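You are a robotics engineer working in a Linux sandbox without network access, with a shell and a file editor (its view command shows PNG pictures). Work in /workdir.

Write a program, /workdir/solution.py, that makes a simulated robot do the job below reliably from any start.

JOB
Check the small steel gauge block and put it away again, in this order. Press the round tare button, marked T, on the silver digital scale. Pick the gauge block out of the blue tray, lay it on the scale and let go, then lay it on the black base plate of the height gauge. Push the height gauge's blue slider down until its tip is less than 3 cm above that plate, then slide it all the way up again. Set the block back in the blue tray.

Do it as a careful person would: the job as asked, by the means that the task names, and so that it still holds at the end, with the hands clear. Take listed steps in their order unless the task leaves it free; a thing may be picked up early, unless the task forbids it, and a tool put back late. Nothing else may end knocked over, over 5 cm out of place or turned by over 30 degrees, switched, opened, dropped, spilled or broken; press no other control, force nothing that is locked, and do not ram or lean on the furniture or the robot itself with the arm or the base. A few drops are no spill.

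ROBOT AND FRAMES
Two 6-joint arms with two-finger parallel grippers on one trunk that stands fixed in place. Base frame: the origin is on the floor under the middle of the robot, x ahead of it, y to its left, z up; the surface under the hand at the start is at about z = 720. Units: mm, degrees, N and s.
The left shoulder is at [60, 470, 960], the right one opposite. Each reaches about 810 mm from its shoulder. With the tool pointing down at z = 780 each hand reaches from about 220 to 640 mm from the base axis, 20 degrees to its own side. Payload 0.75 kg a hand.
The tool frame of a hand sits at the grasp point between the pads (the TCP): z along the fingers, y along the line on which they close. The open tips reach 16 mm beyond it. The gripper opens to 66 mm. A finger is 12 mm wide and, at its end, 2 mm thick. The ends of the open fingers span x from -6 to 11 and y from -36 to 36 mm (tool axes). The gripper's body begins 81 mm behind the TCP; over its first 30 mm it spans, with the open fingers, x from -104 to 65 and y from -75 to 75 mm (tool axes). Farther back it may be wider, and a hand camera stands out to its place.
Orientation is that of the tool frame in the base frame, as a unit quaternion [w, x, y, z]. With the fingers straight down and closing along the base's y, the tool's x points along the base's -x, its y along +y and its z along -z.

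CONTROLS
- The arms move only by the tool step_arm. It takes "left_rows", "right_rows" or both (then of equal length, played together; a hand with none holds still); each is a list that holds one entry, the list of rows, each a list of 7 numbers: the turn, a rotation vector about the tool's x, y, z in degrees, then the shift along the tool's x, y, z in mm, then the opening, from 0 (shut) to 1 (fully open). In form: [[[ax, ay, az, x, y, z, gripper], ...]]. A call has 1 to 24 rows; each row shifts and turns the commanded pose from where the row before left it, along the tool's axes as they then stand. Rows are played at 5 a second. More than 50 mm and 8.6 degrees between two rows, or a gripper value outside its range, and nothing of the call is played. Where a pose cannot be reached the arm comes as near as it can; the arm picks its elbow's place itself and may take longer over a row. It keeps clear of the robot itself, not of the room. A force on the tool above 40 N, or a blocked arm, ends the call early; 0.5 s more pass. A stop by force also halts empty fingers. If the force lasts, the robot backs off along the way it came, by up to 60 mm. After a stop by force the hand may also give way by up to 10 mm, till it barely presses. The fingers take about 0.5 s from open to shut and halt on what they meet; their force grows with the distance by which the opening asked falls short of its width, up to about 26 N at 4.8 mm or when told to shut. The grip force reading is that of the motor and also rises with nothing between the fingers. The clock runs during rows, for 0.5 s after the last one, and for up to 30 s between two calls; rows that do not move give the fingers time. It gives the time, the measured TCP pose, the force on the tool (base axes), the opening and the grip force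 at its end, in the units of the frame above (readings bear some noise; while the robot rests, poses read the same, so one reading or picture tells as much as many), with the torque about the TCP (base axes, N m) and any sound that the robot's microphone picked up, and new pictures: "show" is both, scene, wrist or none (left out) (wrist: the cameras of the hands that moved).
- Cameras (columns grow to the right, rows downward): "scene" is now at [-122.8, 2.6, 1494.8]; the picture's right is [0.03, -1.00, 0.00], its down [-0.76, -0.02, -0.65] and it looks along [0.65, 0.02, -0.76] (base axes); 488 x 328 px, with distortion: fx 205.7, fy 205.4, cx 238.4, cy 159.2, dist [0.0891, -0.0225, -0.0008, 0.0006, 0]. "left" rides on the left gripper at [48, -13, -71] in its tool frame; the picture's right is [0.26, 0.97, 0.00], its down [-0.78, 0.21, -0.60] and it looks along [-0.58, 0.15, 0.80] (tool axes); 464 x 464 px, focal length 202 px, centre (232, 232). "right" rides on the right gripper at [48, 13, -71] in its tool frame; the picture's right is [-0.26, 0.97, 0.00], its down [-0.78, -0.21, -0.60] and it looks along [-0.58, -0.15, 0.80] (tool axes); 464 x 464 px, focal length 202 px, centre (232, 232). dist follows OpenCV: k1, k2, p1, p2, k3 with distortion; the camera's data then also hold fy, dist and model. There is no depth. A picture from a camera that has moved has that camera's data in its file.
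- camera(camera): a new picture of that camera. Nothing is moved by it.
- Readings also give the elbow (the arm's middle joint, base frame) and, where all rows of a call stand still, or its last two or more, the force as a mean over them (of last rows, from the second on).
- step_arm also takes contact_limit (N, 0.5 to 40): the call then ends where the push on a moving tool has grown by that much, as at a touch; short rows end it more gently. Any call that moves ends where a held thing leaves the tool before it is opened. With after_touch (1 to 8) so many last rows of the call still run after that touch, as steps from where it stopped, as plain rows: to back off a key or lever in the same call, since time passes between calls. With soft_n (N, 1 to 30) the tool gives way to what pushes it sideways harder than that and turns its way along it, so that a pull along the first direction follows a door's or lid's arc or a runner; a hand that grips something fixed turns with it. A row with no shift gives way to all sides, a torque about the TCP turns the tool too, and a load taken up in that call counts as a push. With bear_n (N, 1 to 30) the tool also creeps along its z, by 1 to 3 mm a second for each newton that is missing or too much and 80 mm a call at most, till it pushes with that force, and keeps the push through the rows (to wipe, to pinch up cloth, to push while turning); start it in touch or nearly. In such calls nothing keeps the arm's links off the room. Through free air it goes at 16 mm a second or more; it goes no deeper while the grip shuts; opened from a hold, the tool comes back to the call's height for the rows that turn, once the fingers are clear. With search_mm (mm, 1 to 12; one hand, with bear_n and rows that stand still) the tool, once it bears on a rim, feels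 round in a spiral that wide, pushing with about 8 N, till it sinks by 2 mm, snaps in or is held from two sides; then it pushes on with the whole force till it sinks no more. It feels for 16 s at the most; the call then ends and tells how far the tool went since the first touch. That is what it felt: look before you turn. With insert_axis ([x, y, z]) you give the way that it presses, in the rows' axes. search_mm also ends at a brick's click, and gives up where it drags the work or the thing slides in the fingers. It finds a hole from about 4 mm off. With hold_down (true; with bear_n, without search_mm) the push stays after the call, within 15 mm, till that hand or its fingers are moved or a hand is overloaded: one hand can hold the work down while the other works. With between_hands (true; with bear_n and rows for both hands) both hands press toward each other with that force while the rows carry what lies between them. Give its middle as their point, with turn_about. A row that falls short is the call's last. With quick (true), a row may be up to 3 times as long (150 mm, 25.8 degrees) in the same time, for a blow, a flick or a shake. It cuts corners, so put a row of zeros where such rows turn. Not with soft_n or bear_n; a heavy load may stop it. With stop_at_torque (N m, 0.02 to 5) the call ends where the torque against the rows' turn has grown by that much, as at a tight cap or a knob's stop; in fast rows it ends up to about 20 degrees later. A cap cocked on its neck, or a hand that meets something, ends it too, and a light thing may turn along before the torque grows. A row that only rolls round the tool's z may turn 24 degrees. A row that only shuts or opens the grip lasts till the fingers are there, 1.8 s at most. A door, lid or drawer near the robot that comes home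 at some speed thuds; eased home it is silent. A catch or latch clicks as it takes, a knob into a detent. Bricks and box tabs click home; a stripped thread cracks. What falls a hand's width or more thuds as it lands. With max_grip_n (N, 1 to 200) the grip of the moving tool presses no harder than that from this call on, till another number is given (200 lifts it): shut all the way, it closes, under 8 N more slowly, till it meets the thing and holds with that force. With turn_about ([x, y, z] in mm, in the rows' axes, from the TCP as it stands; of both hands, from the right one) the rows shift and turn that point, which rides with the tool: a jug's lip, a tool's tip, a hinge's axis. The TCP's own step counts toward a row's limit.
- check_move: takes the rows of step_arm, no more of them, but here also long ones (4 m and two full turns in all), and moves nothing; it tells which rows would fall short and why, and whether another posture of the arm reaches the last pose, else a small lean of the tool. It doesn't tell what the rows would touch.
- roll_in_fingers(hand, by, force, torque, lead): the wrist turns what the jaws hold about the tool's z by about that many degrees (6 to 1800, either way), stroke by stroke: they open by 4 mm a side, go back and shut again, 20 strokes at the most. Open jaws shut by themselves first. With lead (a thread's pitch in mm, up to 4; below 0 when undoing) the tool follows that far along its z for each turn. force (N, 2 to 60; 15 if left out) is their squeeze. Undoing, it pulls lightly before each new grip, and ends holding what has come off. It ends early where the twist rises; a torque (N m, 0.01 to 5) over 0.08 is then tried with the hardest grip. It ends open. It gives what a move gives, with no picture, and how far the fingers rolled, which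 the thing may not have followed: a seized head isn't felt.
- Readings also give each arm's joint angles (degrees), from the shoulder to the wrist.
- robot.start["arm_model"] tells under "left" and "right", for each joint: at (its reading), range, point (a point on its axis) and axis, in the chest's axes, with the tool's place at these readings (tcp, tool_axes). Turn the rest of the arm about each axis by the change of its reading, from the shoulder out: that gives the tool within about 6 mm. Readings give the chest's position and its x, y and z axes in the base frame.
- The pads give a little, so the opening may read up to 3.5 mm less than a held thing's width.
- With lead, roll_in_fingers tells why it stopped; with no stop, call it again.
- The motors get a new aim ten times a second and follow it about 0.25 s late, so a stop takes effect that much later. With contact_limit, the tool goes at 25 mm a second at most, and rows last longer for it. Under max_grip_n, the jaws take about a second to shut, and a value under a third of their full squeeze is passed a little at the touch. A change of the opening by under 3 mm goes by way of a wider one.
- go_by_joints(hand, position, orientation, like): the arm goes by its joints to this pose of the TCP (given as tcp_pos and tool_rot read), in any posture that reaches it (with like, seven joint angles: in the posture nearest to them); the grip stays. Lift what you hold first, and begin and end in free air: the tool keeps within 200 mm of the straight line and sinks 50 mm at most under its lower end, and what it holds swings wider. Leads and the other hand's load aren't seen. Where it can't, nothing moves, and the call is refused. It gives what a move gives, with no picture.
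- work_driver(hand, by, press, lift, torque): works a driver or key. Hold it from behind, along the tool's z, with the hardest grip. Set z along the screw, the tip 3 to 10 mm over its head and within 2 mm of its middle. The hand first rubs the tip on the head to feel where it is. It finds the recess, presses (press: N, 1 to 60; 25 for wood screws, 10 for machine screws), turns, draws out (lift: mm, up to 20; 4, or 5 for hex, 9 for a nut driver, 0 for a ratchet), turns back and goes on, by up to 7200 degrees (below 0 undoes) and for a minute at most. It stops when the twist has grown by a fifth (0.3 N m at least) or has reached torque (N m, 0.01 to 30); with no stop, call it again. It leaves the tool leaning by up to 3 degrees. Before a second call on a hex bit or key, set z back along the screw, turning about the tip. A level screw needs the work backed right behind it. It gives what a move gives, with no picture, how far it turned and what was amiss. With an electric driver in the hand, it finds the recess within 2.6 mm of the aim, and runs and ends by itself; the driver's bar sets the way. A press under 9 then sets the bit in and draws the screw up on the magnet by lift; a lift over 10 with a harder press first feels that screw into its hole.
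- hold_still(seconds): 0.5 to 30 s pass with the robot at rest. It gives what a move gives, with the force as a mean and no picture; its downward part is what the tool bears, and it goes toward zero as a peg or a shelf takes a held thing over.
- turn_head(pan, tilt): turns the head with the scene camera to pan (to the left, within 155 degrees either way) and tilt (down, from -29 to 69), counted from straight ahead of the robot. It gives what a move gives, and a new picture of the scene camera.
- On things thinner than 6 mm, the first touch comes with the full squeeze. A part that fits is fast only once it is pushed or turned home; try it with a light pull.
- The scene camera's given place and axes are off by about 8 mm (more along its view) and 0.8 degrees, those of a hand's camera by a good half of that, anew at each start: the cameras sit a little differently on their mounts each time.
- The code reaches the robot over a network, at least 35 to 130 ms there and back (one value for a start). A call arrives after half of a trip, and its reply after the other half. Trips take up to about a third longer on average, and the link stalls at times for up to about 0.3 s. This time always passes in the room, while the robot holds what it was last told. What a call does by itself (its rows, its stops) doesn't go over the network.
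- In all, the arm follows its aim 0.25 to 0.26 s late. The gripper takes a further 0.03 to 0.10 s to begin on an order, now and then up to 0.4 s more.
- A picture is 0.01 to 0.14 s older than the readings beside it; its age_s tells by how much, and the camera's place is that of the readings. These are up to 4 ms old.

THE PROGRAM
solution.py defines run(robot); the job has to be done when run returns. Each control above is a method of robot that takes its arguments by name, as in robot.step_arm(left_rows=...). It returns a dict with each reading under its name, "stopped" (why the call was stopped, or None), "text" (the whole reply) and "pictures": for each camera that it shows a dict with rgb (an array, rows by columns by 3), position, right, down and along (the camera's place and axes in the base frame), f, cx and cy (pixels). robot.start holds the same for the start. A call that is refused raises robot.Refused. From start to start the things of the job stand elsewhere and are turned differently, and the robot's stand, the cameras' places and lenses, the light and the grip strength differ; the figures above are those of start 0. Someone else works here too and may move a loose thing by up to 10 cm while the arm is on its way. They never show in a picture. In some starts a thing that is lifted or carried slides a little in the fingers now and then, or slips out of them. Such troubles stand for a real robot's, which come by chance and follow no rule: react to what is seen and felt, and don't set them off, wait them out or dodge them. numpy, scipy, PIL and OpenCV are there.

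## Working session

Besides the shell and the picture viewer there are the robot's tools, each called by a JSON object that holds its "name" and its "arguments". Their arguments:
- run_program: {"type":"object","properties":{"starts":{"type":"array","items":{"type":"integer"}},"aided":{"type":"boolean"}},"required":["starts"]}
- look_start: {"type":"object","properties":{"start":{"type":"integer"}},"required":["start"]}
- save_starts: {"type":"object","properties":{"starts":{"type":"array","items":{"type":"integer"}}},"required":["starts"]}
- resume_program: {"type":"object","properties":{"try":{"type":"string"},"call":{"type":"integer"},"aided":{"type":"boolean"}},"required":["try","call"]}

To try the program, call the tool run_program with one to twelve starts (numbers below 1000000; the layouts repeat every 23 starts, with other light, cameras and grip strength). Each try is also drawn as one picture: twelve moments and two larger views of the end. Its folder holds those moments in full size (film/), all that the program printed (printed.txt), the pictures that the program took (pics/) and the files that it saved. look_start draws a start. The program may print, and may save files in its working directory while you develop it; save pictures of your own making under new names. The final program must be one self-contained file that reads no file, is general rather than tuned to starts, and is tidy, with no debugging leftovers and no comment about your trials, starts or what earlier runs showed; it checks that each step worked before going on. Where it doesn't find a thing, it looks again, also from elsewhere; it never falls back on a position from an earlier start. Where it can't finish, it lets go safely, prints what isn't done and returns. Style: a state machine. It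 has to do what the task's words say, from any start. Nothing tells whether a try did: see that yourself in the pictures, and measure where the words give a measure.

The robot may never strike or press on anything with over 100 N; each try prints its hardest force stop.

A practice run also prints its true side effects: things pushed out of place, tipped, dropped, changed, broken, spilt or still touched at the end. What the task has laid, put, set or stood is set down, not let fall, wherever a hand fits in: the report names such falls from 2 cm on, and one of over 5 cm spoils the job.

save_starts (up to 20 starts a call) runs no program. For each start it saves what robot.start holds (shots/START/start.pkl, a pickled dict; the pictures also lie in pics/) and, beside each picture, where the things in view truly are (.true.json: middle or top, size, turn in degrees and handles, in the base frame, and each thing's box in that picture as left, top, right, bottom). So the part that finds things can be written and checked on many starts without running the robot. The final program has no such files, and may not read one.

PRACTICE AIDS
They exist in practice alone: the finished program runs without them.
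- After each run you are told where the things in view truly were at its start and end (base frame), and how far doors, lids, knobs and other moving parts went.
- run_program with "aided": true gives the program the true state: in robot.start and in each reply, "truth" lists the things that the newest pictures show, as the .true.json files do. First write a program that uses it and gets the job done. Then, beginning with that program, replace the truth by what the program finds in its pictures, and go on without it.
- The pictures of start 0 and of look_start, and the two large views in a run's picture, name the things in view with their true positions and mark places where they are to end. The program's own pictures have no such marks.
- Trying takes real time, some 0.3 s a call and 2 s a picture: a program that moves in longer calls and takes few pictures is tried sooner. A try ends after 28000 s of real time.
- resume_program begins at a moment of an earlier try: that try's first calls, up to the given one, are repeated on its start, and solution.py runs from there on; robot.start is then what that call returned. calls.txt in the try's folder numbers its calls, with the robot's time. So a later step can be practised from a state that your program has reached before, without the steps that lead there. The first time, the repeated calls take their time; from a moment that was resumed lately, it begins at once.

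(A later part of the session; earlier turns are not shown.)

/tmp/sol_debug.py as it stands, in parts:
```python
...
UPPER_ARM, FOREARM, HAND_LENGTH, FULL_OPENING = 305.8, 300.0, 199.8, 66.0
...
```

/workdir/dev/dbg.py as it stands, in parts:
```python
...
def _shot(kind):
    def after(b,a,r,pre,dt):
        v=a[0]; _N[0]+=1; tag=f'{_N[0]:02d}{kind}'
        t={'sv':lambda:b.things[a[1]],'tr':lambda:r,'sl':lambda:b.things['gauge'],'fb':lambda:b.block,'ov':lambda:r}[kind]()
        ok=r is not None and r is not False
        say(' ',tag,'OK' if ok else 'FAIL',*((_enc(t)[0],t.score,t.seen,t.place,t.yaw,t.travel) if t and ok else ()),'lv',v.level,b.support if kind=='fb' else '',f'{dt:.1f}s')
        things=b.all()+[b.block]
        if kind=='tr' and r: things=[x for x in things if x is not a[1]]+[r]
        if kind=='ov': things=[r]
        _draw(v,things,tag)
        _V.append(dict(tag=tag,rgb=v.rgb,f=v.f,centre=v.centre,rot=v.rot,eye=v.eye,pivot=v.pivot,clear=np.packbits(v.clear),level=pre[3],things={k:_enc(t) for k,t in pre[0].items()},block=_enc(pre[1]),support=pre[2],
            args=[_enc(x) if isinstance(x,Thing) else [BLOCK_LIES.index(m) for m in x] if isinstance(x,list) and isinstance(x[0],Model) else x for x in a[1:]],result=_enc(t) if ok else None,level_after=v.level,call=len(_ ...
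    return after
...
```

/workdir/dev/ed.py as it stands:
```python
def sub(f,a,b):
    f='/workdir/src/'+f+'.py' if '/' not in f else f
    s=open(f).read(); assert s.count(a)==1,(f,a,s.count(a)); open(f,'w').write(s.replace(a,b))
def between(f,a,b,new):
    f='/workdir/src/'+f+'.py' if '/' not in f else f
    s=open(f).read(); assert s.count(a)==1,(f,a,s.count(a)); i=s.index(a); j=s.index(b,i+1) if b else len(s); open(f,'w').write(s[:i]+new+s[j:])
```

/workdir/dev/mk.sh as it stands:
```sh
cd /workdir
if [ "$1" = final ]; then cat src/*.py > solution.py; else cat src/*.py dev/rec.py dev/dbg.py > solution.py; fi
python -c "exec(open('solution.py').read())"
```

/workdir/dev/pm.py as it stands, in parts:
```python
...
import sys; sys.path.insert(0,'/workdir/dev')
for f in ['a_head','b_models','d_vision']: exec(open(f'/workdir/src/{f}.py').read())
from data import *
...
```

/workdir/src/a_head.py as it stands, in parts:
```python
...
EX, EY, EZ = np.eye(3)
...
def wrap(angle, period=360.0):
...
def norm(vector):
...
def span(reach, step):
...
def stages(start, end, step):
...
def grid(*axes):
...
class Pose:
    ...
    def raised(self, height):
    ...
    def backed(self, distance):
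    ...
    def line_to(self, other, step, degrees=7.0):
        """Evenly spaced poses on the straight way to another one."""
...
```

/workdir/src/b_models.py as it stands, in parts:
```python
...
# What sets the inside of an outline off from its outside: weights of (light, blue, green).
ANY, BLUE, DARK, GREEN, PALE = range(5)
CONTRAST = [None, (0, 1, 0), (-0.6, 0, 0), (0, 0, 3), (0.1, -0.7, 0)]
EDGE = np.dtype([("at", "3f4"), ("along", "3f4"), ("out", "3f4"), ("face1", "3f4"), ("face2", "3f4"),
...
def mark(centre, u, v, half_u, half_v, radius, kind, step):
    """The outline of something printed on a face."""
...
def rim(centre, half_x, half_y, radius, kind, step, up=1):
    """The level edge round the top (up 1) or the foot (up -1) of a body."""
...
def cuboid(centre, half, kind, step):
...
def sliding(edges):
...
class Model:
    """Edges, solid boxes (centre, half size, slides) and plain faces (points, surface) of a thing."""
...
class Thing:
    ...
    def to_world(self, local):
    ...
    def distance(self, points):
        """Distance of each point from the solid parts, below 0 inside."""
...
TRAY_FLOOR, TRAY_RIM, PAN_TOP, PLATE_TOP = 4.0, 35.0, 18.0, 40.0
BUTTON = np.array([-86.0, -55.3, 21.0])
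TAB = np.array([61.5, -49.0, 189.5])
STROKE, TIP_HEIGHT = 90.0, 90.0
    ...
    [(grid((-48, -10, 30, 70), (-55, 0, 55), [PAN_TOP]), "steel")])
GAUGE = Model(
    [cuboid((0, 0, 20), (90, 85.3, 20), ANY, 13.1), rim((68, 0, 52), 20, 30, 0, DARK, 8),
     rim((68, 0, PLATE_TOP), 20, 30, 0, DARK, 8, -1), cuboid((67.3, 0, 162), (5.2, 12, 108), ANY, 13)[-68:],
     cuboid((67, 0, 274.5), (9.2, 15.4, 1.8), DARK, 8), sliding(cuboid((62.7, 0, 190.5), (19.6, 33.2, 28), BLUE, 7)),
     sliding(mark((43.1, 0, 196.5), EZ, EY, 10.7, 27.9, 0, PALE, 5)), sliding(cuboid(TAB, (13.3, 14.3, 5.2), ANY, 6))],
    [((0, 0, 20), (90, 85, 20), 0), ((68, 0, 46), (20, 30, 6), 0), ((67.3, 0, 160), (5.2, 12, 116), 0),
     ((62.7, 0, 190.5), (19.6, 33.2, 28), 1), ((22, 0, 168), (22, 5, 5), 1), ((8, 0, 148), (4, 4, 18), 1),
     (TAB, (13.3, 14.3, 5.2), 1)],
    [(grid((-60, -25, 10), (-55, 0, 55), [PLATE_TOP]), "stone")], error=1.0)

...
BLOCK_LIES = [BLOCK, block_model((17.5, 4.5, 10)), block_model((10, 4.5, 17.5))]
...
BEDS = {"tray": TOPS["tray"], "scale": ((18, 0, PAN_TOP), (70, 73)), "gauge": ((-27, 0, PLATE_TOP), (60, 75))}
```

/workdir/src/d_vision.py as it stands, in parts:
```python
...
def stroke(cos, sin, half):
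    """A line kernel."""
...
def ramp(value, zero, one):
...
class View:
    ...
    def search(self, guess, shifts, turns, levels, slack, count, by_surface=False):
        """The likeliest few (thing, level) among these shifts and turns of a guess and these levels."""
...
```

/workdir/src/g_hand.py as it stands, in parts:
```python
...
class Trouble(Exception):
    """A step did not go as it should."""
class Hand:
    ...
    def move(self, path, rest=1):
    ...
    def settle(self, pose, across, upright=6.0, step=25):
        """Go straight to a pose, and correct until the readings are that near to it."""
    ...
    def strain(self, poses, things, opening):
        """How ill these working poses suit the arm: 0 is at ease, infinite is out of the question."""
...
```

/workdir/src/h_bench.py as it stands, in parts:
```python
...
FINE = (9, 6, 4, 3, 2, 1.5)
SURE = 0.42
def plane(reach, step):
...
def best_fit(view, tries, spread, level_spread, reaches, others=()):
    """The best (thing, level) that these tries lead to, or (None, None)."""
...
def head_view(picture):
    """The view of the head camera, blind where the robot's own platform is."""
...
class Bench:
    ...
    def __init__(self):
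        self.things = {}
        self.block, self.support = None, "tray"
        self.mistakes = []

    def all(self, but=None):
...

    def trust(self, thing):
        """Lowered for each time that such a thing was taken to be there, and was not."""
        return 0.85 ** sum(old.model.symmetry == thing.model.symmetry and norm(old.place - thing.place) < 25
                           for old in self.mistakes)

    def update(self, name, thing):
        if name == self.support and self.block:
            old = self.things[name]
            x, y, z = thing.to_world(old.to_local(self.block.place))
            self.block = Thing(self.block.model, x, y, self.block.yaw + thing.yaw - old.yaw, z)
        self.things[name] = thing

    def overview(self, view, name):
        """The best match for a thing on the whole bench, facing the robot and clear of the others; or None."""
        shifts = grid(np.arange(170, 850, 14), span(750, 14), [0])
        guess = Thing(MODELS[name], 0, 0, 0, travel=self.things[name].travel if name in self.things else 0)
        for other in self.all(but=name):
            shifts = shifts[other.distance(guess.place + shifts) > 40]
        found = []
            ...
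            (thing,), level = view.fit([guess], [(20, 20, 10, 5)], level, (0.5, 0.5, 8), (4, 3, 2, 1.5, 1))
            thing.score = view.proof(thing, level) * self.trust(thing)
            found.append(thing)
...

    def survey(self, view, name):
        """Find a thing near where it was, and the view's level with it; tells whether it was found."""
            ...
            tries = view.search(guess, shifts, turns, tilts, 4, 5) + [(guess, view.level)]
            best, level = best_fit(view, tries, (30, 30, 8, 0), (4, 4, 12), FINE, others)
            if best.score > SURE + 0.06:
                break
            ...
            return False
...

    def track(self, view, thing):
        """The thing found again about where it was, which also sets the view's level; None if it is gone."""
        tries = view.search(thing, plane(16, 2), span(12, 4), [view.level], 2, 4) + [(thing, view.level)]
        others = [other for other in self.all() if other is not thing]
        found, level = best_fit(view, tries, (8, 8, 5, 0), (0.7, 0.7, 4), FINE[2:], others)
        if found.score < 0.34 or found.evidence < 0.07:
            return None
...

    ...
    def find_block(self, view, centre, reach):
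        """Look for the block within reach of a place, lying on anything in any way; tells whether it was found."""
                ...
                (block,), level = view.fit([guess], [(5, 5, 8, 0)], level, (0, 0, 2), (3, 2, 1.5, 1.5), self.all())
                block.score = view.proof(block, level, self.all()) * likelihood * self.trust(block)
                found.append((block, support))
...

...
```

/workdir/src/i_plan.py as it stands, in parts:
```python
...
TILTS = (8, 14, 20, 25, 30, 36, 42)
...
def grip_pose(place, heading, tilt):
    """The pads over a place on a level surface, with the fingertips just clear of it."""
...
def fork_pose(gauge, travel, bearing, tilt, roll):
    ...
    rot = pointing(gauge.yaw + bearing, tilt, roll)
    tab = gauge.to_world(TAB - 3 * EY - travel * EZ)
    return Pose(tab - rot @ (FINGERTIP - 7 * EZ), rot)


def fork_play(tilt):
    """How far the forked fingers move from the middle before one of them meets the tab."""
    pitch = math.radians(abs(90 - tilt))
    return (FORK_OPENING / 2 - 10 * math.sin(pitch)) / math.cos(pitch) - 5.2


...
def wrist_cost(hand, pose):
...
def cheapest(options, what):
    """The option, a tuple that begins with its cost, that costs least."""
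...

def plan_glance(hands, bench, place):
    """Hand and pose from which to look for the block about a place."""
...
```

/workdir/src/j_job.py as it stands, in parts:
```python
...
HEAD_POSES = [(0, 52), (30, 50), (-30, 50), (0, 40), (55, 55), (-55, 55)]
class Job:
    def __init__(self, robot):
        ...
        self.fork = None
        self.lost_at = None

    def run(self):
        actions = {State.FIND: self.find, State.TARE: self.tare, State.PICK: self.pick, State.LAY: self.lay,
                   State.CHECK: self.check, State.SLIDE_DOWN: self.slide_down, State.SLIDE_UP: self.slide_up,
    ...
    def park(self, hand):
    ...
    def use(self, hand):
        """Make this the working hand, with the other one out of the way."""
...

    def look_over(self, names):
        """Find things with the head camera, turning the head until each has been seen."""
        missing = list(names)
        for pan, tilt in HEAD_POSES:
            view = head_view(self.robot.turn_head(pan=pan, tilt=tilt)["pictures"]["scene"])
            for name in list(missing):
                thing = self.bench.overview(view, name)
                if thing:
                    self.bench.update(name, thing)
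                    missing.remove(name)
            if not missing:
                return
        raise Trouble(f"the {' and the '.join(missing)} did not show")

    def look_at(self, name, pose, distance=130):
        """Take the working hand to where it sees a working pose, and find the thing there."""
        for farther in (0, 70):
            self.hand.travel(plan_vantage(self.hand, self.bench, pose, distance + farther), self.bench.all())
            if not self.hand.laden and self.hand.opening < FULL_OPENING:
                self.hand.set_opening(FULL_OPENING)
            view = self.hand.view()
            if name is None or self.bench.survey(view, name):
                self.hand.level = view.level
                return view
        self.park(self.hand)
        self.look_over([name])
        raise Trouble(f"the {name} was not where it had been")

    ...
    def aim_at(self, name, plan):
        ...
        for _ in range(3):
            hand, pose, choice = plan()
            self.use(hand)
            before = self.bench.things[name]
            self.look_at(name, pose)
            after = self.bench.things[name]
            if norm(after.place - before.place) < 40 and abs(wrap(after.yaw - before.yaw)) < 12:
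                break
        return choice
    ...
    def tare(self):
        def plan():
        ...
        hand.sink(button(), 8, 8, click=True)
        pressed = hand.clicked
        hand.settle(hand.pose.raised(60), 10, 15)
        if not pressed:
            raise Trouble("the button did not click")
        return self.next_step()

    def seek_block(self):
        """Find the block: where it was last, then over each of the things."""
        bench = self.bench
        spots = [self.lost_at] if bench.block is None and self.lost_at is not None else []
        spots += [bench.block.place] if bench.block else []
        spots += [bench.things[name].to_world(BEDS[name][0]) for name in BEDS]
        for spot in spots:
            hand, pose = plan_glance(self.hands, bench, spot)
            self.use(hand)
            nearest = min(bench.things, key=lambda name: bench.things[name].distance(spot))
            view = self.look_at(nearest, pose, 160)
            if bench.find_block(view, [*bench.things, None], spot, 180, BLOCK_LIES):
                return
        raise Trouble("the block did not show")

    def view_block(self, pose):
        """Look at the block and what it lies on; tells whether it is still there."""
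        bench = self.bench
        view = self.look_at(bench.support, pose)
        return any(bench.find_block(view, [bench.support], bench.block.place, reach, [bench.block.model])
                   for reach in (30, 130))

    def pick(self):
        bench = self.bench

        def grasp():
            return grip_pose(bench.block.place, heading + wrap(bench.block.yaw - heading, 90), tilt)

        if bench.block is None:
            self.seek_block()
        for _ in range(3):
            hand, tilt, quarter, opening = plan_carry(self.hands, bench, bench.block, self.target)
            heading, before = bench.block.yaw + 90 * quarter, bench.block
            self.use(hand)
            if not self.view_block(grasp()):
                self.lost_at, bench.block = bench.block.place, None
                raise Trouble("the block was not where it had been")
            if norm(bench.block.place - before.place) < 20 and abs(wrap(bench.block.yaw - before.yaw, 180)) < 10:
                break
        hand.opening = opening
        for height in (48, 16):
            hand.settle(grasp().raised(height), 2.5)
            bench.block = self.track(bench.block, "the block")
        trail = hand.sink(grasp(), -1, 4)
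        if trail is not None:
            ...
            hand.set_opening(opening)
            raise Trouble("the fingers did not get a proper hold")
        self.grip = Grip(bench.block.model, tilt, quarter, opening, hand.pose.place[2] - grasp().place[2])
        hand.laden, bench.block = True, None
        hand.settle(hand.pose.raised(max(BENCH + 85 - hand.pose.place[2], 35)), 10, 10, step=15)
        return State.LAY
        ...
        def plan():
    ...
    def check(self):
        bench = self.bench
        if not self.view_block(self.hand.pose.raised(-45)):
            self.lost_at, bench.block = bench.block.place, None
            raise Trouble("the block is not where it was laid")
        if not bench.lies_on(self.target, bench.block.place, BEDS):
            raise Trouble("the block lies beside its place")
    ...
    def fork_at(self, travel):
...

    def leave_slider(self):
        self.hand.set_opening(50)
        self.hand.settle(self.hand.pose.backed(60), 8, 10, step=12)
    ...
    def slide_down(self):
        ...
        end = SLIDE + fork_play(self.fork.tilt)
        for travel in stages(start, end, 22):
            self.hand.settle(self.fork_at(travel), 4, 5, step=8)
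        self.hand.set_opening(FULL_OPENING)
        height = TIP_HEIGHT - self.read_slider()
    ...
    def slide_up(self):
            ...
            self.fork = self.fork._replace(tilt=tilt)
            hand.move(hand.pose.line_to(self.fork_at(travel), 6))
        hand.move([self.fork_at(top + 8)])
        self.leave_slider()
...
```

```bash
cd /workdir; export OMP_NUM_THREADS=1; python - <<'E'
import sys; sys.path.insert(0,'dev')
from ed import *
sub('b_models','TAB = np.array([61.5, -49.0, 189.5])','TAB, TAB_HALF = np.array([62.0, -50.0, 192.0]), (13.0, 13.5, 6.0)')
between('b_models','GAUGE = Model(','    [(grid((-60','''GAUGE = Model(
    [cuboid((0, 0, 20), (90, 85, 20), ANY, 13.1), rim((67.7, 0, 52.7), 20, 29, 0, DARK, 8),
     rim((67.7, 0, PLATE_TOP), 20, 29, 0, DARK, 8, -1), cuboid((66.3, 0, 162), (5.2, 12, 108), ANY, 13)[-68:],
     cuboid((66.3, 0, 277), (10, 16, 1.8), DARK, 8), sliding(cuboid((62, 0, 193), (19, 32.8, 29), BLUE, 7)),
     sliding(mark((41.5, 0, 198.8), EZ, EY, 10.4, 27.7, 0, PALE, 5)), sliding(cuboid(TAB, TAB_HALF, ANY, 6))],
    [((0, 0, 20), (90, 85, 20), 0), ((67.7, 0, 46), (20, 29, 6), 0), ((66.3, 0, 160), (5.2, 12, 119), 0),
     ((62, 0, 193), (19, 32.8, 29), 1), ((22, 0, 168), (22, 5, 5), 1), ((8, 0, 148), (4, 4, 18), 1),
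     (TAB, TAB_HALF, 1)],
''')
sub('b_models','''ANY, BLUE, DARK, GREEN, PALE = range(5)
CONTRAST = [None, (0, 1, 0), (-0.6, 0, 0), (0, 0, 3), (0.1, -0.7, 0)]''','''ANY, BLUE, DARK, PALE = range(4)
CONTRAST = [None, (0, 1, 0), (-0.6, 0, 0), (0.1, -0.7, 0)]''')
sub('i_plan','/ math.cos(pitch) - 5.2','/ math.cos(pitch) - TAB_HALF[2]')
sub('i_plan','TAB - 3 * EY','TAB - 2 * EY')
between('i_plan','def plan_glance(',None,'''def plan_glance(hands, bench, place, tried):
    """Hand and pose from which to look for the block about a place, other than from the tried directions."""
    def options():
        for (rank, hand), tilt, heading in itertools.product(enumerate(hands), TILTS[::2], span(90, 30)):
            pose = grip_pose(place, heading, tilt)
            cost = hand.strain([pose.backed(130)], bench.all(), FULL_OPENING) + wrist_cost(hand, pose)
            cost += sum(6 * ramp(norm(pose.backed(200).place - old.backed(200).place), 120, 0) for old in tried)
            yield cost + (tilt / 25) ** 2 + 3 * rank, hand, pose

    return cheapest(options(), "the block")[1:]
''')
# bench
sub('h_bench','self.mistakes = []','self.mistakes = collections.defaultdict(list)')
between('h_bench','    def trust(self','    def update(self','''    def trust(self, name, thing):
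        """Lowered for each time that the named thing was taken to be there, and was not."""
        return 0.85 ** sum(norm(place - thing.place) < 25 for place in self.mistakes[name])

''')
sub('h_bench','self.trust(thing)','self.trust(name, thing)')
sub('h_bench','self.trust(block)','self.trust("block", block)')
sub('h_bench','best_fit(view, tries, (30, 30, 8, 0), (4, 4, 12), FINE, others)','best_fit(view, tries, (30, 30, 8, 4), (4, 4, 12), FINE, others)')
sub('h_bench','''    def track(self, view, thing):
        """The thing found again about where it was, which also sets the view's level; None if it is gone."""
        tries = view.search(thing, plane(16, 2), span(12, 4), [view.level], 2, 4) + [(thing, view.level)]
''','''    def track(self, view, thing):
        """The thing found again about where it was, which also sets the view's level; None if it is gone."""
        tries = view.search(thing, plane(16, 2), span(12, 4), [view.level], 2, 4) + [(thing, view.level)]
        if thing is self.block:
            tries += view.search(thing, plane(32, 2), span(85, 7), [view.level], 3, 3)
''')
# job
between('j_job','    def look_over(self','    def look_at(self','''    def look_over(self, names):
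        """Find things with the head camera, turning the head until each has been seen well."""
        best = dict.fromkeys(names, 0.0)
        for pan, tilt in HEAD_POSES:
            view = head_view(self.robot.turn_head(pan=pan, tilt=tilt)["pictures"]["scene"])
            for name in [name for name in names if best[name] < SURE]:
                thing = self.bench.overview(view, name)
                if thing and thing.score > max(best[name], 0.3):
                    self.bench.update(name, thing)
                    best[name] = thing.score
            if min(best.values()) >= SURE:
                return
        if missing := [name for name in names if not best[name]]:
            raise Trouble(f"the {' and the '.join(missing)} did not show")

    def find_anew(self, name):
        """Doubt where a thing was taken to be, and search the whole bench for it."""
        self.bench.mistakes[name].append(self.bench.things[name].place)
        if self.hand:
            self.park(self.hand)
        self.look_over([name])

''')
sub('j_job','''            if name is None or self.bench.survey(view, name):
                self.hand.level = view.level
                return view
        self.park(self.hand)
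        self.look_over([name])
''','''            if name is None or self.bench.survey(view, name):
                self.hand.level = view.level
                return view
        self.find_anew(name)
''')
sub('j_job','''            hand, pose, choice = plan()
            self.use(hand)
''','''            try:
                hand, pose, choice = plan()
            except Trouble:
                self.find_anew(name)
                raise
            self.use(hand)
''')
sub('j_job','''        pressed = hand.clicked
''','''        pressed = hand.clicked
        if pressed:
            hand.move([hand.pose.raised(-2)])
''')
between('j_job','    def seek_block(self','    def pick(self','''    def seek_block(self):
        """Find the block: where it was lost, then over each of the things."""
        bench = self.bench
        spots = [] if self.lost_at is None else [self.lost_at] * 2
        for spot in spots + [bench.things[name].to_world(BEDS[name][0]) for name in BEDS]:
            hand, pose = plan_glance(self.hands, bench, spot, self.glances)
            self.glances.append(pose)
            self.use(hand)
            nearest = min(bench.things, key=lambda name: bench.things[name].distance(spot))
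            if bench.find_block(self.look_at(nearest, pose, 160), spot, 180):
                return
        raise Trouble("the block did not show")

    def lose_block(self, why):
        bench = self.bench
        bench.mistakes["block"].append(bench.block.place)
        self.lost_at, bench.block = bench.block.place, None
        return Trouble(why)

    def view_block(self, pose):
        """Look at the block and what it lies on."""
        bench = self.bench
        view = self.look_at(bench.support, pose)
        if block := bench.track(view, bench.block):
            bench.block = block
        elif not bench.find_block(view, bench.block.place, 130):
            raise self.lose_block("the block was not where it had been")

    def block_stays(self, before, distance):
        after = self.bench.block
        return (after.model is before.model and norm(after.place - before.place) < distance
                and abs(wrap(after.yaw - before.yaw, 180)) < 12)

''')
sub('j_job','''            if not self.view_block(grasp()):
                self.lost_at, bench.block = bench.block.place, None
                raise Trouble("the block was not where it had been")
            if norm(bench.block.place - before.place) < 20 and abs(wrap(bench.block.yaw - before.yaw, 180)) < 10:
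                break
''','''            self.view_block(grasp())
            if self.block_stays(before, 20):
                break
''')
sub('j_job','''            bench.block = self.track(bench.block, "the block")
''','''            before, bench.block = bench.block, self.track(bench.block, "the block")
            if not self.block_stays(before, 12):
                raise Trouble("the block has moved")
''')
sub('j_job','''            raise Trouble("the fingers did not get a proper hold")
''','''            raise self.lose_block("the fingers did not get a proper hold")
''')
sub('j_job','''        hand.laden, bench.block = True, None
''','''        hand.laden, bench.block, self.glances = True, None, []
''')
sub('j_job','''        if not self.view_block(self.hand.pose.raised(-45)):
            self.lost_at, bench.block = bench.block.place, None
            raise Trouble("the block is not where it was laid")
''','''        self.view_block(self.hand.pose.raised(-45))
''')
sub('j_job','''        self.lost_at = None

''','''        self.lost_at = None
        self.glances = []

''')
sub('j_job','''    def leave_slider(self):
''','''    def stroke(self, path):
        """Move the forked fingers, and reckon how far that takes the slider."""
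        gauge, play = self.bench.things["gauge"], fork_play(self.fork.tilt)
        try:
            self.hand.move(path)
        finally:
            middle = self.fork_at(0).place[2] - self.hand.pose.place[2]
            gauge.travel = float(np.clip(np.clip(gauge.travel, middle - play, middle + play), 0, STROKE))

    def leave_slider(self):
''')
sub('j_job','''        for travel in stages(start, end, 22):
            self.hand.settle(self.fork_at(travel), 4, 5, step=8)
''','''        for travel in [*stages(start, end, 20), end]:
            self.stroke(self.hand.pose.line_to(self.fork_at(travel), 7))
''')
sub('j_job','''            hand.move(hand.pose.line_to(self.fork_at(travel), 6))
''','''            self.stroke(hand.pose.line_to(self.fork_at(travel), 6))
''')
sub('dev/dbg.py',"[BLOCK_LIES.index(m) for m in x] if isinstance(x,list) and isinstance(x[0],Model) else x","x")
E
sh dev/mk.sh; grep -n "symmetry" src/*.py
```

```text
src/b_models.py:66:    def __init__(self, edges, boxes, faces=(), symmetry=360, error=0.0):
src/b_models.py:70:        self.symmetry = symmetry
src/b_models.py:155:    model = Model([cuboid(centre, half, ANY, 2.5)], [(centre, half, 0)], symmetry=180)
src/d_vision.py:168:            alike = [abs(wrap(a - angle, guess.model.symmetry)) < 15 and norm(lv - level) < 0.1 for a, lv in tries]
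```

{"name": "run_program", "arguments": {"starts": [0,2,5,7,14,20]}}

```text
start 0: the program ran to its end; ended at 388 s after 194 calls; force stops 0; side effects: none; picture: runs/014_start0/film.png
truly, at the start (base frame, mm): digital scale tare button middle [432.0, -85.0, 739.0], slid to -0.0 (shut 0.0, open 2.0); gauge block middle [398.0, 150.0, 728.0], turned -90.0 degrees; digital scale pan top [536.0, -30.0, 738.0], turned -90.0 degrees; height gauge plate top [566.0, 250.0, 760.0], turned -90.0 degrees; gauge slider middle [653.0, 247.0, 908.0], slid to 1.5 (shut 0.0, open 90.0); parts tray top [398.0, 150.0, 724.0], turned 0.0 degrees; parts tray middle [398.0, 150.0, 737.0], turned 0.0 degrees; height gauge middle [593.0, 250.0, 858.0], turned -90.0 degrees; digital scale middle [518.0, -30.0, 729.0], turned -90.0 degrees
truly, at the end (base frame, mm): digital scale tare button middle [437.0, -99.0, 739.0], slid to -0.0 (shut 0.0, open 2.0); gauge block middle [392.0, 160.0, 728.0], turned -88.0 degrees; digital scale pan top [537.0, -38.0, 738.0], turned -86.0 degrees; height gauge plate top [567.0, 251.0, 760.0], turned -89.0 degrees; gauge slider middle [654.0, 248.0, 909.0], slid to 0.1 (shut 0.0, open 90.0); parts tray top [395.0, 159.0, 724.0], turned 2.0 degrees
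truly, parts that move: digital scale tare button slides from 0 (shut) to 2 (open) mm: -0 at the start, -0 to 2 on the way, -0 at the end; gauge slider slides from 0 (shut) to 90 (open) mm: 1.5 at the start, -0 to 82.5 on the way, 0.1 at the end
Could not pick up the block: the block has moved.
Could not pick up the block: the fingers did not get a proper hold.
The job is done.

start 2: the program ran to its end; ended at 280 s after 159 calls; force stops 0; side effects: none; picture: runs/014_start2/film.png
truly, at the start (base frame, mm): digital scale tare button middle [450.0, -35.0, 739.0], slid to -0.0 (shut 0.0, open 2.0); gauge block middle [416.0, 200.0, 728.0], turned -90.0 degrees; digital scale pan top [554.0, 20.0, 738.0], turned -90.0 degrees; height gauge plate top [584.0, 300.0, 760.0], turned -90.0 degrees; gauge slider middle [671.0, 297.0, 908.0], slid to 1.5 (shut 0.0, open 90.0); parts tray top [416.0, 200.0, 724.0], turned 0.0 degrees; digital scale middle [536.0, 20.0, 729.0], turned -90.0 degrees; parts tray middle [416.0, 200.0, 737.0], turned 0.0 degrees
truly, at the end (base frame, mm): digital scale tare button middle [450.0, -35.0, 739.0], slid to -0.0 (shut 0.0, open 2.0); gauge block middle [421.0, 196.0, 728.0], turned -91.0 degrees; digital scale pan top [554.0, 20.0, 738.0], turned -90.0 degrees; height gauge plate top [586.0, 302.0, 760.0], turned -88.0 degrees; gauge slider middle [673.0, 301.0, 909.0], slid to 0.0 (shut 0.0, open 90.0); parts tray top [416.0, 200.0, 724.0], turned 0.0 degrees
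truly, parts that move: digital scale tare button slides from 0 (shut) to 2 (open) mm: -0 at the start, -0 to 2 on the way, -0 at the end; gauge slider slides from 0 (shut) to 90 (open) mm: 1.5 at the start, -0 to 84.7 on the way, 0 at the end
The job is done.

start 5: the program ran to its end; ended at 269 s after 154 calls; force stops 0; side effects: none; picture: runs/014_start5/film.png
truly, at the start (base frame, mm): digital scale tare button middle [322.0, -371.0, 739.0], slid to -0.0 (shut 0.0, open 2.0); gauge block middle [464.0, -181.0, 728.0], turned -135.0 degrees; digital scale pan top [434.0, -406.0, 738.0], turned -135.0 degrees; height gauge plate top [653.0, -229.0, 760.0], turned -135.0 degrees; gauge slider middle [713.0, -293.0, 908.0], slid to 1.5 (shut 0.0, open 90.0); parts tray top [464.0, -181.0, 724.0], turned -45.0 degrees; milled part middle [735.0, 571.0, 946.0], turned -135.0 degrees; digital scale middle [422.0, -393.0, 729.0], turned -135.0 degrees; milled part middle [819.0, 486.0, 976.0], turned -135.0 degrees
truly, at the end (base frame, mm): digital scale tare button middle [322.0, -371.0, 739.0], slid to -0.0 (shut 0.0, open 2.0); gauge block middle [467.0, -188.0, 728.0], turned -136.0 degrees; digital scale pan top [434.0, -406.0, 738.0], turned -135.0 degrees; height gauge plate top [653.0, -230.0, 760.0], turned -135.0 degrees; gauge slider middle [712.0, -294.0, 909.0], slid to 0.1 (shut 0.0, open 90.0); parts tray top [461.0, -183.0, 724.0], turned -45.0 degrees; digital scale middle [422.0, -393.0, 729.0], turned -135.0 degrees; aluminium blank middle [475.0, -595.0, 732.0], turned -132.0 degrees
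truly, parts that move: digital scale tare button slides from 0 (shut) to 2 (open) mm: -0 at the start, -0 to 2 on the way, -0 at the end; gauge slider slides from 0 (shut) to 90 (open) mm: 1.5 at the start, -0 to 82.8 on the way, 0.1 at the end
The job is done.

start 7: the program ran to its end; ended at 313 s after 167 calls; force stops 0; side effects: none; picture: runs/014_start7/film.png
truly, at the start (base frame, mm): digital scale tare button middle [334.0, -187.0, 739.0], slid to -0.0 (shut 0.0, open 2.0); gauge block middle [300.0, 48.0, 728.0], turned -90.0 degrees; digital scale pan top [438.0, -132.0, 738.0], turned -90.0 degrees; height gauge plate top [468.0, 148.0, 760.0], turned -90.0 degrees; gauge slider middle [555.0, 145.0, 908.0], slid to 1.5 (shut 0.0, open 90.0); parts tray top [300.0, 48.0, 724.0], turned 0.0 degrees; parts tray middle [300.0, 48.0, 737.0], turned 0.0 degrees; digital scale middle [420.0, -132.0, 729.0], turned -90.0 degrees; height gauge middle [495.0, 148.0, 858.0], turned -90.0 degrees
truly, at the end (base frame, mm): digital scale tare button middle [334.0, -187.0, 739.0], slid to -0.0 (shut 0.0, open 2.0); gauge block middle [295.0, 51.0, 728.0], turned -92.0 degrees; digital scale pan top [438.0, -132.0, 738.0], turned -90.0 degrees; height gauge plate top [469.0, 148.0, 760.0], turned -90.0 degrees; gauge slider middle [556.0, 145.0, 909.0], slid to 0.1 (shut 0.0, open 90.0); parts tray top [300.0, 48.0, 724.0], turned 0.0 degrees; wiping cloth middle [505.0, 480.0, 730.0], turned -87.0 degrees
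truly, parts that move: digital scale tare button slides from 0 (shut) to 2 (open) mm: -0 at the start, -0 to 2 on the way, -0 at the end; gauge slider slides from 0 (shut) to 90 (open) mm: 1.5 at the start, -0 to 78.9 on the way, 0.1 at the end
The job is done.

start 14: the program ran to its end; ended at 283 s after 156 calls; force stops 0; side effects: none; picture: runs/014_start14/film.png
truly, at the start (base frame, mm): digital scale tare button middle [245.0, -156.0, 739.0], slid to -0.0 (shut 0.0, open 2.0); gauge block middle [387.0, 34.0, 728.0], turned -135.0 degrees; digital scale pan top [358.0, -191.0, 738.0], turned -135.0 degrees; height gauge plate top [577.0, -14.0, 760.0], turned -135.0 degrees; gauge slider middle [636.0, -78.0, 908.0], slid to 1.5 (shut 0.0, open 90.0); parts tray top [387.0, 34.0, 724.0], turned -45.0 degrees; digital scale middle [345.0, -178.0, 729.0], turned -135.0 degrees; parts tray middle [387.0, 34.0, 737.0], turned -45.0 degrees; aluminium blank middle [398.0, -380.0, 732.0], turned -132.0 degrees; chip brush middle [575.0, -238.0, 728.0], turned -129.0 degrees
truly, at the end (base frame, mm): gauge block middle [395.0, 20.0, 728.0], turned 23.0 degrees; digital scale pan top [358.0, -191.0, 738.0], turned -135.0 degrees; height gauge plate top [577.0, -14.0, 760.0], turned -135.0 degrees; gauge slider middle [636.0, -78.0, 909.0], slid to 0.1 (shut 0.0, open 90.0); parts tray top [387.0, 33.0, 724.0], turned -45.0 degrees; milled part middle [317.0, -546.0, 732.0], turned -139.0 degrees; aluminium blank middle [398.0, -380.0, 732.0], turned -132.0 degrees
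truly, parts that move: digital scale tare button slides from 0 (shut) to 2 (open) mm: -0 at the start, -0 to 2 on the way, -0 at the end; gauge slider slides from 0 (shut) to 90 (open) mm: 1.5 at the start, -0 to 78.4 on the way, 0.1 at the end
The job is done.

start 20: the program ran to its end; ended at 279 s after 157 calls; force stops 0; side effects: none; picture: runs/014_start20/film.png
truly, at the start (base frame, mm): digital scale tare button middle [324.0, -35.0, 739.0], slid to -0.0 (shut 0.0, open 2.0); gauge block middle [290.0, 200.0, 728.0], turned -90.0 degrees; digital scale pan top [428.0, 20.0, 738.0], turned -90.0 degrees; height gauge plate top [458.0, 300.0, 760.0], turned -90.0 degrees; gauge slider middle [545.0, 297.0, 908.0], slid to 1.5 (shut 0.0, open 90.0); parts tray top [290.0, 200.0, 724.0], turned 0.0 degrees; parts tray middle [290.0, 200.0, 737.0], turned 0.0 degrees; height gauge middle [485.0, 300.0, 858.0], turned -90.0 degrees; milled part middle [650.0, -260.0, 732.0], turned -94.0 degrees
truly, at the end (base frame, mm): gauge block middle [297.0, 201.0, 728.0], turned -90.0 degrees; digital scale pan top [428.0, 20.0, 738.0], turned -90.0 degrees; height gauge plate top [457.0, 299.0, 760.0], turned -91.0 degrees; gauge slider middle [544.0, 295.0, 909.0], slid to 0.0 (shut 0.0, open 90.0); parts tray top [290.0, 200.0, 724.0], turned 0.0 degrees; height gauge middle [484.0, 299.0, 858.0], turned -91.0 degrees
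truly, parts that move: digital scale tare button slides from 0 (shut) to 2 (open) mm: -0 at the start, -0 to 2 on the way, -0 at the end; gauge slider slides from 0 (shut) to 90 (open) mm: 1.5 at the start, -0 to 78.3 on the way, 0 at the end
The job is done.
```

```bash
cd /workdir; python dev/sum.py 014; awk '/== lay 2/{p=1} /== lay 3/{p=0} p' runs/014_start0/trace.txt | cut -c1-170
```

```text
014_start0 388s |find 03ov.47 |tare s-0 |pick |seek s+0n |lay s+0 |check |pick !!the block has moved!! |pick 21tr.46 23tr.47 24tr.47 25tr.46 s-0n !!the fingers did not get a proper hold!! |pick |seek 27fbX 29fbX 31fbX 35tr.45 s-1n |lay s+2 |check |DN |UP |pick s-0n |lay s+0 |check |clear
014_start2 280s |find 03ov.45 |tare s-1 |pick |seek s+0n |lay s+1 |check |pick s-3n |lay s+4 |check |DN |UP |pick s+0n |lay s+2 |check |clear
014_start5 269s |find |tare s-1 |pick |seek s+3 |lay s-3 |check |pick s-0n |lay s+7 |check |DN 27sl.48 |UP |pick s+0n |lay s+2 |check |clear
014_start7 313s |find 03ov.42 04ov.41 05ov.47 |tare s-0 |pick |seek s+1n |lay s+4 |check 17tr.47 |pick 21tr.45 s+1n |lay s+5 |check |DN |UP |pick s-2n |lay s+4 |check |clear
014_start14 282s |find 02ov.47 03ov.47 |tare s-0 |pick |seek s-1n |lay s+2 |check |pick s-1n |lay s+1 |check |DN |UP |pick s-0n |lay s+1 |check |clear
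014_start20 279s |find 03ov.46 |tare s-1 |pick |seek s+1n |lay s+2 |check |pick s+0n |lay s+3 |check |DN |UP |pick s-0n |lay s-2 |check |clear
== lay 2 call 37
   #38 l 88.8 8 [485.6, 52.1, 901.5] miss [-0.7, -3.0, 19.3] F [-17.6, 15.4, -2.1] w 19.0 25.5 j 38.2
   #39 l 89.8 1 [484.5, 54.5, 883.8] miss [-1.8, -0.6, 1.6] F [-9.1, 9.5, 0.9] w 19.0 26.0 j 39.9
   #40 l 90.5 0 [484.6, 54.5, 883.8] miss  F [-9.4, 9.0, 0.7] w 19.0 26.9 j 39.9
  13sv OK scale 0.68 0.8 [519.6, -28.7, 720.0] 0.63 0.0 lv [0.8, -1.3, 0.0]  1.8s
   #41 l 94.0 4 [518.1, 19.8, 805.4] miss [2.8, 1.8, -2.6] F [-21.3, 20.6, 1.4] w 19.0 26.2 j 57.5
   #42 l 95.2 2 [517.9, 17.2, 777.1] miss [2.6, -0.8, 3.1] F [-3.3, 3.4, 4.0] w 19.0 26.2 j 60.5
   #43 l 96.1 1 [514.2, 18.3, 768.3] miss [-1.1, 0.3, -2.8] F [-21.6, 21.4, 3.4] w 19.0 25.9 j 61.0
   #44 l 97.1 1 [516.1, 16.5, 766.3] miss [0.8, -1.5, 2.2] F [7.4, -6.7, 3.4] w 19.0 25.5 j 61.0
   #45 l 98.0 1 [514.9, 18.5, 763.5] miss [-0.4, 0.5, 0.4] F [-11.3, 10.8, 3.4] w 19.0 25.4 j 61.2
   #46 l 99.0 1 [515.4, 17.6, 761.9] miss [0.1, -0.4, 0.9] F [-4.4, 4.0, 4.7] w 19.0 26.3 j 61.4
   #47 l 99.9 1 [515.1, 18.3, 759.6] miss [-0.2, 0.3, 0.2] F [-20.7, 19.8, 5.8] w 19.0 26.3 j 61.7
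   #48 l 100.9 1 [515.6, 17.3, 759.9] miss [0.3, -0.7, 2.8] F [-5.5, 4.3, 6.8] w 19.0 25.5 j 61.7
   #49 l 101.8 1 [516.4, 16.6, 760.0] miss [1.1, -1.4, 2.6] F [1.3, -1.4, 7.6] w 19.0 26.4 j 61.8
  sink 5.6 miss [1.1, -1.4, 0.0]
   #50 l 102.8 1 [515.9, 17.1, 759.8] miss [-0.5, 0.5, -8.8] F [-2.7, 2.7, 2.4] w 19.0 26.4 j 61.8
   #51 l 104.8 0 [516.0, 17.0, 759.8] miss  F [-0.5, -0.8, -1.4] w 43.9 0.1 j 61.8
   #52 l 106.0 2 [510.5, 21.6, 786.8] miss [-5.5, 4.6, -23.0] F [17.8, -17.7, -7.1] w 43.9 0.1 j 59.0
   #53 l 107.0 1 [513.7, 19.0, 805.4] miss [-2.3, 2.0, -4.4] F [-2.9, 3.4, -6.7] w 43.9 0.0 j 57.5
== check 2 call 53
   #54 l 108.4 3 [486.4, 47.0, 888.5] miss [1.3, -3.6, 5.3] F [17.3, -17.4, -2.7] w 43.9 0.1 j 40.9
   #55 l 109.9 0 [485.7, 48.5, 888.1] miss  F [8.1, -9.1, -5.3] w 66.1 0.0 j 40.5
   #56 l 110.7 0 [485.8, 48.5, 888.3] miss  F [8.8, -8.2, -5.6] w 66.1 0.0 j 40.5
  14sv OK scale 0.69 0.93 [519.0, -28.7, 720.0] 0.74 0.0 lv [0.9, -1.1, -0.4]  1.3s
  15tr OK 0 0.51 0.6 [516.1, 14.6, 738.0] -48.43 0.0 lv [0.8, -1.1, 0.1]  1.9s
== pick 3 call 56
  plan_carry left 25 0 44.0 2.3s
   #57 l 117.3 1 [479.6, 55.6, 879.7] miss [0.5, -0.8, 1.5] F [16.1, -16.6, -2.3] w 66.1 0.1 j 36.3
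   #58 l 118.0 0 [479.7, 55.6, 879.7] miss  F [15.3, -16.0, -2.2] w 66.1 0.1 j 36.3
  16sv OK scale 0.67 0.94 [520.6, -28.6, 720.0] 0.98 0.0 lv [0.7, -1.2, -1.3]  1.8s
  17tr OK 0 0.56 0.44 [518.1, 16.6, 738.0] -44.21 0.0 lv [0.7, -1.2, -1.2]  0.7s
   #59 l 122.3 4 [520.8, 18.5, 829.7] miss [3.3, 1.4, 21.4] F [-16.8, 17.8, 0.8] w 43.9 0.0 j 51.3
   #60 l 123.3 1 [516.9, 17.4, 807.6] miss [-0.6, 0.3, -0.7] F [-14.0, 14.6, 3.0] w 43.9 0.0 j 53.6
   #61 l 124.0 0 [516.9, 17.2, 807.6] miss  F [-13.3, 15.2, 3.5] w 43.9 0.1 j 53.6
  18tr OK 0 0.7 0.6 [517.9, 15.9, 738.0] -45.02 0.0 lv [0.6, -1.1, 1.4]  2.3s
   #62 l 127.6 2 [517.1, 15.1, 775.2] miss [-0.2, -1.4, -1.2] F [-18.0, 17.6, 4.5] w 43.9 0.0 j 57.5
   #63 l 128.3 0 [517.2, 14.9, 775.3] miss  F [-16.9, 16.4, 4.9] w 43.9 0.0 j 57.5
  19tr OK 0 0.57 0.5 [493.1, 46.0, 738.0] 1.72 0.0 lv [0.5, -1.1, 0.5]  1.4s
!! the block has moved
== recover 3 call 63
   #64 l 130.9 2 [512.0, 19.8, 792.5] miss [-5.2, 4.9, -27.5] F [-1.6, 1.7, -7.5] w 43.9 0.0 j 55.4
   #65 l 132.1 2 [517.6, 15.5, 820.1] miss [0.4, 0.6, 0.1] F [-2.2, 3.2, -9.0] w 43.9 0.1 j 53.4
== pick 3 call 65
  plan_carry left 25 0 44.0 3.8s
   #66 l 138.1 7 [440.3, 41.3, 884.1] miss [2.9, -3.0, 6.0] F [14.1, -18.2, -3.5] w 43.9 0.0 j 38.8
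   #67 l 139.6 0 [439.4, 42.2, 883.8] miss  F [14.3, -18.5, -3.0] w 66.0 0.0 j 38.7
   #68 l 140.4 0 [439.3, 42.3, 883.9] miss  F [12.5, -17.5, -2.8] w 66.0 0.1 j 38.7
  20sv OK scale 0.67 0.61 [518.0, -25.9, 720.0] 1.12 0.0 lv [1.0, -1.1, 4.0]  1.0s
  21tr OK 0 0.46 0.75 [467.5, 67.1, 738.0] 0.94 0.0 lv [1.0, -1.1, 4.2]  0.7s
  plan_carry left 25 0 44.0 3.9s
   #69 l 147.1 1 [411.7, 66.1, 880.8] miss [-0.1, -0.0, 2.7] F [12.0, -17.2, -2.9] w 66.0 0.2 j 32.5
   #70 l 147.9 0 [411.5, 66.2, 880.8] miss  F [10.4, -16.8, -2.4] w 66.0 0.1 j 32.5
  22sv OK scale 0.66 0.86 [519.7, -25.3, 720.0] 1.28 0.0 lv [1.1, -1.5, 3.5]  1.8s
  23tr OK 0 0.47 0.75 [466.7, 68.3, 738.0] 1.22 0.0 lv [1.0, -1.5, 3.9]  1.2s
   #71 l 152.6 4 [465.5, 63.9, 823.9] miss [-0.4, -4.4, 15.6] F [-13.3, 14.1, 3.4] w 44.2 0.1 j 42.8
   #72 l 153.5 1 [466.7, 66.8, 808.9] miss [0.8, -1.5, 0.6] F [-12.7, 15.3, 3.3] w 44.2 0.1 j 44.6
   #73 l 154.3 0 [467.1, 66.8, 808.8] miss  F [-13.2, 15.0, 2.0] w 44.2 0.0 j 44.7
  24tr OK 0 0.47 0.75 [463.5, 66.8, 738.0] 1.63 0.0 lv [0.9, -1.5, 3.8]  1.7s
   #74 l 157.2 2 [467.6, 67.3, 781.1] miss [4.9, 0.5, 4.7] F [1.3, -0.3, 4.3] w 44.2 0.1 j 47.8
   #75 l 158.1 1 [463.4, 65.5, 776.8] miss [0.7, -1.3, 0.4] F [1.5, -0.7, 3.8] w 44.2 0.0 j 48.1
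   #76 l 158.9 0 [463.2, 65.7, 776.5] miss  F [2.6, -2.6, 4.3] w 44.2 0.0 j 48.1
  25tr OK 0 0.46 0.75 [457.6, 66.8, 738.0] 1.46 0.0 lv [0.7, -1.5, 4.1]  1.6s
   #77 l 161.5 1 [455.9, 68.1, 767.6] miss [-0.9, 1.3, -3.2] F [2.8, -0.7, 1.9] w 43.9 0.1 j 48.2
   #78 l 162.5 1 [455.8, 68.1, 767.1] miss [-1.0, 1.3, 3.2] F [-9.4, 14.2, 6.2] w 43.9 0.0 j 48.3
   #79 l 163.4 1 [454.9, 65.6, 762.4] miss [-1.9, -1.2, -1.3] F [-11.3, 13.8, 6.2] w 43.9 0.1 j 49.1
   #80 l 164.4 1 [456.6, 65.8, 761.5] miss [-0.2, -1.0, 1.6] F [-4.3, 3.9, 6.0] w 43.9 0.1 j 49.3
   #81 l 165.3 1 [457.2, 64.8, 759.9] miss [0.4, -2.0, 0.9] F [1.4, -4.2, 4.4] w 43.9 0.0 j 49.5
  sink None miss [0.4, -2.0, -0.4]
   #82 l 166.9 0 [457.9, 65.4, 759.3] miss  F [0.1, -0.4, 3.3] w 0.0 20.5 j 49.5
   #83 l 168.7 0 [458.8, 69.7, 757.5] miss  F [-0.3, 2.1, 3.3] w 43.3 0.0 j 49.6
!! the fingers did not get a proper hold
== recover 3 call 83
   #84 l 170.0 3 [453.7, 75.0, 796.3] miss [-5.1, 5.3, -23.7] F [0.8, 0.5, -8.0] w 43.6 0.0 j 45.0
   #85 l 171.0 1 [457.2, 69.7, 819.4] miss [-1.6, 0.0, -0.6] F [-0.9, 2.0, -8.0] w 43.6 0.1 j 42.7
== pick 3 call 85
== seek_block 3 call 85
   #86 l 173.1 6 [440.4, 74.5, 916.8] miss [-0.5, -1.9, -0.4] F [-2.7, 2.0, -8.7] w 43.6 0.1 j 36.7
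   #87 l 174.7 0 [440.8, 74.6, 919.3] miss  F [-3.1, 3.0, -6.1] w 66.0 0.1 j 36.7
   #88 l 175.4 0 [441.0, 74.6, 919.7] miss  F [-1.8, 2.2, -6.9] w 66.0 0.0 j 36.7
  26sv OK scale 0.67 0.91 [520.4, -38.1, 720.0] 4.42 0.0 lv [0.8, -1.5, -1.1]  1.4s
  27fb FAIL lv [0.8, -1.5, -1.1] scale 8.5s
   #89 l 188.3 10 [459.0, 146.9, 905.7] miss [1.4, -1.8, 6.7] F [11.8, -7.8, -1.7] w 66.0 0.0 j 26.0
   #90 l 189.1 0 [458.8, 147.1, 905.7] miss  F [10.4, -7.6, -1.5] w 66.0 0.1 j 26.0
  28sv OK scale 0.61 0.96 [525.3, -34.7, 720.0] 4.96 0.0 lv [1.7, -0.7, -0.8]  1.0s
  29fb FAIL lv [1.7, -0.7, -0.8] scale 7.5s
   #91 l 200.6 9 [354.8, 181.0, 897.3] miss [3.7, 1.1, 0.9] F [11.0, -9.8, -3.8] w 66.0 0.1 j 6.8
   #92 l 201.3 0 [353.8, 180.8, 897.8] miss  F [8.5, -9.6, -5.4] w 66.0 0.0 j 6.7
  30sv OK tray 0.65 0.66 [395.3, 149.8, 720.0] 3.67 0.0 lv [-2.8, -0.9, 0.2]  1.8s
  31fb FAIL lv [-2.8, -0.9, 0.2] scale 8.3s
   #93 l 213.7 6 [424.2, -24.7, 887.3] miss [-1.9, 0.2, 8.2] F [-8.6, 23.4, 1.1] w 66.0 0.0 j 48.2
   #94 l 214.4 0 [424.3, -24.9, 887.4] miss  F [-9.9, 22.3, 0.0] w 66.0 0.0 j 48.3
  32sv OK scale 0.66 0.53 [520.0, -32.6, 720.0] 4.6 0.0 lv [1.0, -1.3, 6.1]  1.8s
  33fb OK 0 0.59 0.63 [454.9, -20.2, 738.0] 133.6 0.0 lv [1.0, -1.3, 6.1] scale 8.0s
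  plan_carry left 25 2 44.0 3.4s
   #95 l 229.8 7 [414.6, 20.0, 861.7] miss [-1.8, -0.2, -16.4] F [12.1, -15.6, -6.6] w 66.0 0.0 j 35.4
   #96 l 230.8 1 [415.1, 20.9, 877.7] miss [-1.3, 0.7, -0.4] F [10.0, -11.8, -5.4] w 66.0 0.1 j 33.7
   #97 l 231.5 0 [415.2, 21.1, 877.9] miss  F [8.5, -10.9, -4.7] w 66.0 0.0 j 33.6
  34sv OK scale 0.62 0.96 [521.1, -34.2, 720.0] 5.1 0.0 lv [1.1, -1.1, 0.7]  0.9s
  35tr OK 0 0.45 0.75 [455.8, -22.6, 738.0] 132.09 0.0 lv [1.1, -1.1, 1.2]  1.2s
   #98 l 235.3 4 [454.9, -24.4, 828.3] miss [-0.4, -2.4, 20.0] F [-16.3, 19.0, 1.9] w 43.4 0.0 j 48.5
   #99 l 236.3 1 [456.0, -21.6, 808.4] miss [0.7, 0.4, 0.1] F [-10.0, 11.0, 4.3] w 43.4 0.0 j 50.6
   #100 l 237.1 0 [456.1, -21.7, 808.5] miss  F [-10.4, 11.0, 4.0] w 43.4 0.1 j 50.6
  36tr OK 0 0.57 0.69 [456.4, -23.3, 738.0] 132.27 0.0 lv [1.1, -1.1, 2.1]  2.0s
   #101 l 240.2 2 [456.9, -22.4, 775.5] miss [1.0, 0.3, -0.8] F [-9.5, 11.0, 5.8] w 43.4 0.1 j 54.3
   #102 l 241.0 0 [457.0, -22.5, 775.5] miss  F [-9.2, 10.9, 4.3] w 43.4 0.0 j 54.3
  37tr OK 0 0.61 0.75 [456.9, -22.6, 738.0] 134.32 0.0 lv [1.2, -1.0, 1.2]  1.3s
   #103 l 243.3 1 [458.5, -20.1, 767.6] miss [2.2, 2.0, -1.0] F [-9.4, 13.1, 4.4] w 43.4 0.1 j 55.0
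   #104 l 244.2 1 [459.1, -25.1, 768.6] miss [2.8, -3.0, 4.6] F [3.9, -4.1, 4.0] w 43.4 0.1 j 55.1
   #105 l 245.2 1 [455.7, -21.9, 762.6] miss [-0.6, 0.2, -1.9] F [-1.6, -0.1, 4.1] w 43.4 0.0 j 55.5
   #106 l 246.2 1 [455.2, -21.3, 759.2] miss [-1.1, 0.8, -0.9] F [-10.9, 13.4, 3.8] w 43.4 0.1 j 55.9
  sink None miss [-1.1, 0.8, -1.1]
   #107 l 247.7 0 [455.8, -21.6, 759.1] miss  F [-7.3, 10.1, 4.9] w 18.9 26.0 j 55.9
   #108 l 249.3 4 [451.2, -15.0, 775.5] miss [-4.6, 6.6, -29.5] F [5.0, -5.3, -8.7] w 18.9 25.8 j 53.8
   #109 l 250.7 3 [455.7, -22.2, 806.9] miss [-0.1, -0.6, 1.9] F [9.6, -11.4, -6.9] w 18.9 26.0 j 50.9
```

```bash
cd /workdir/runs/014_start0; python ../../dev/mont.py /workdir/v/m.jpg 3 0.6 18tr.jpg 19tr.jpg 21tr.jpg 27fb.jpg 29fb.jpg 33fb.jpg; cat printed.txt
```

```text
Could not pick up the block: the block has moved.
Could not pick up the block: the fingers did not get a proper hold.
The job is done.
```

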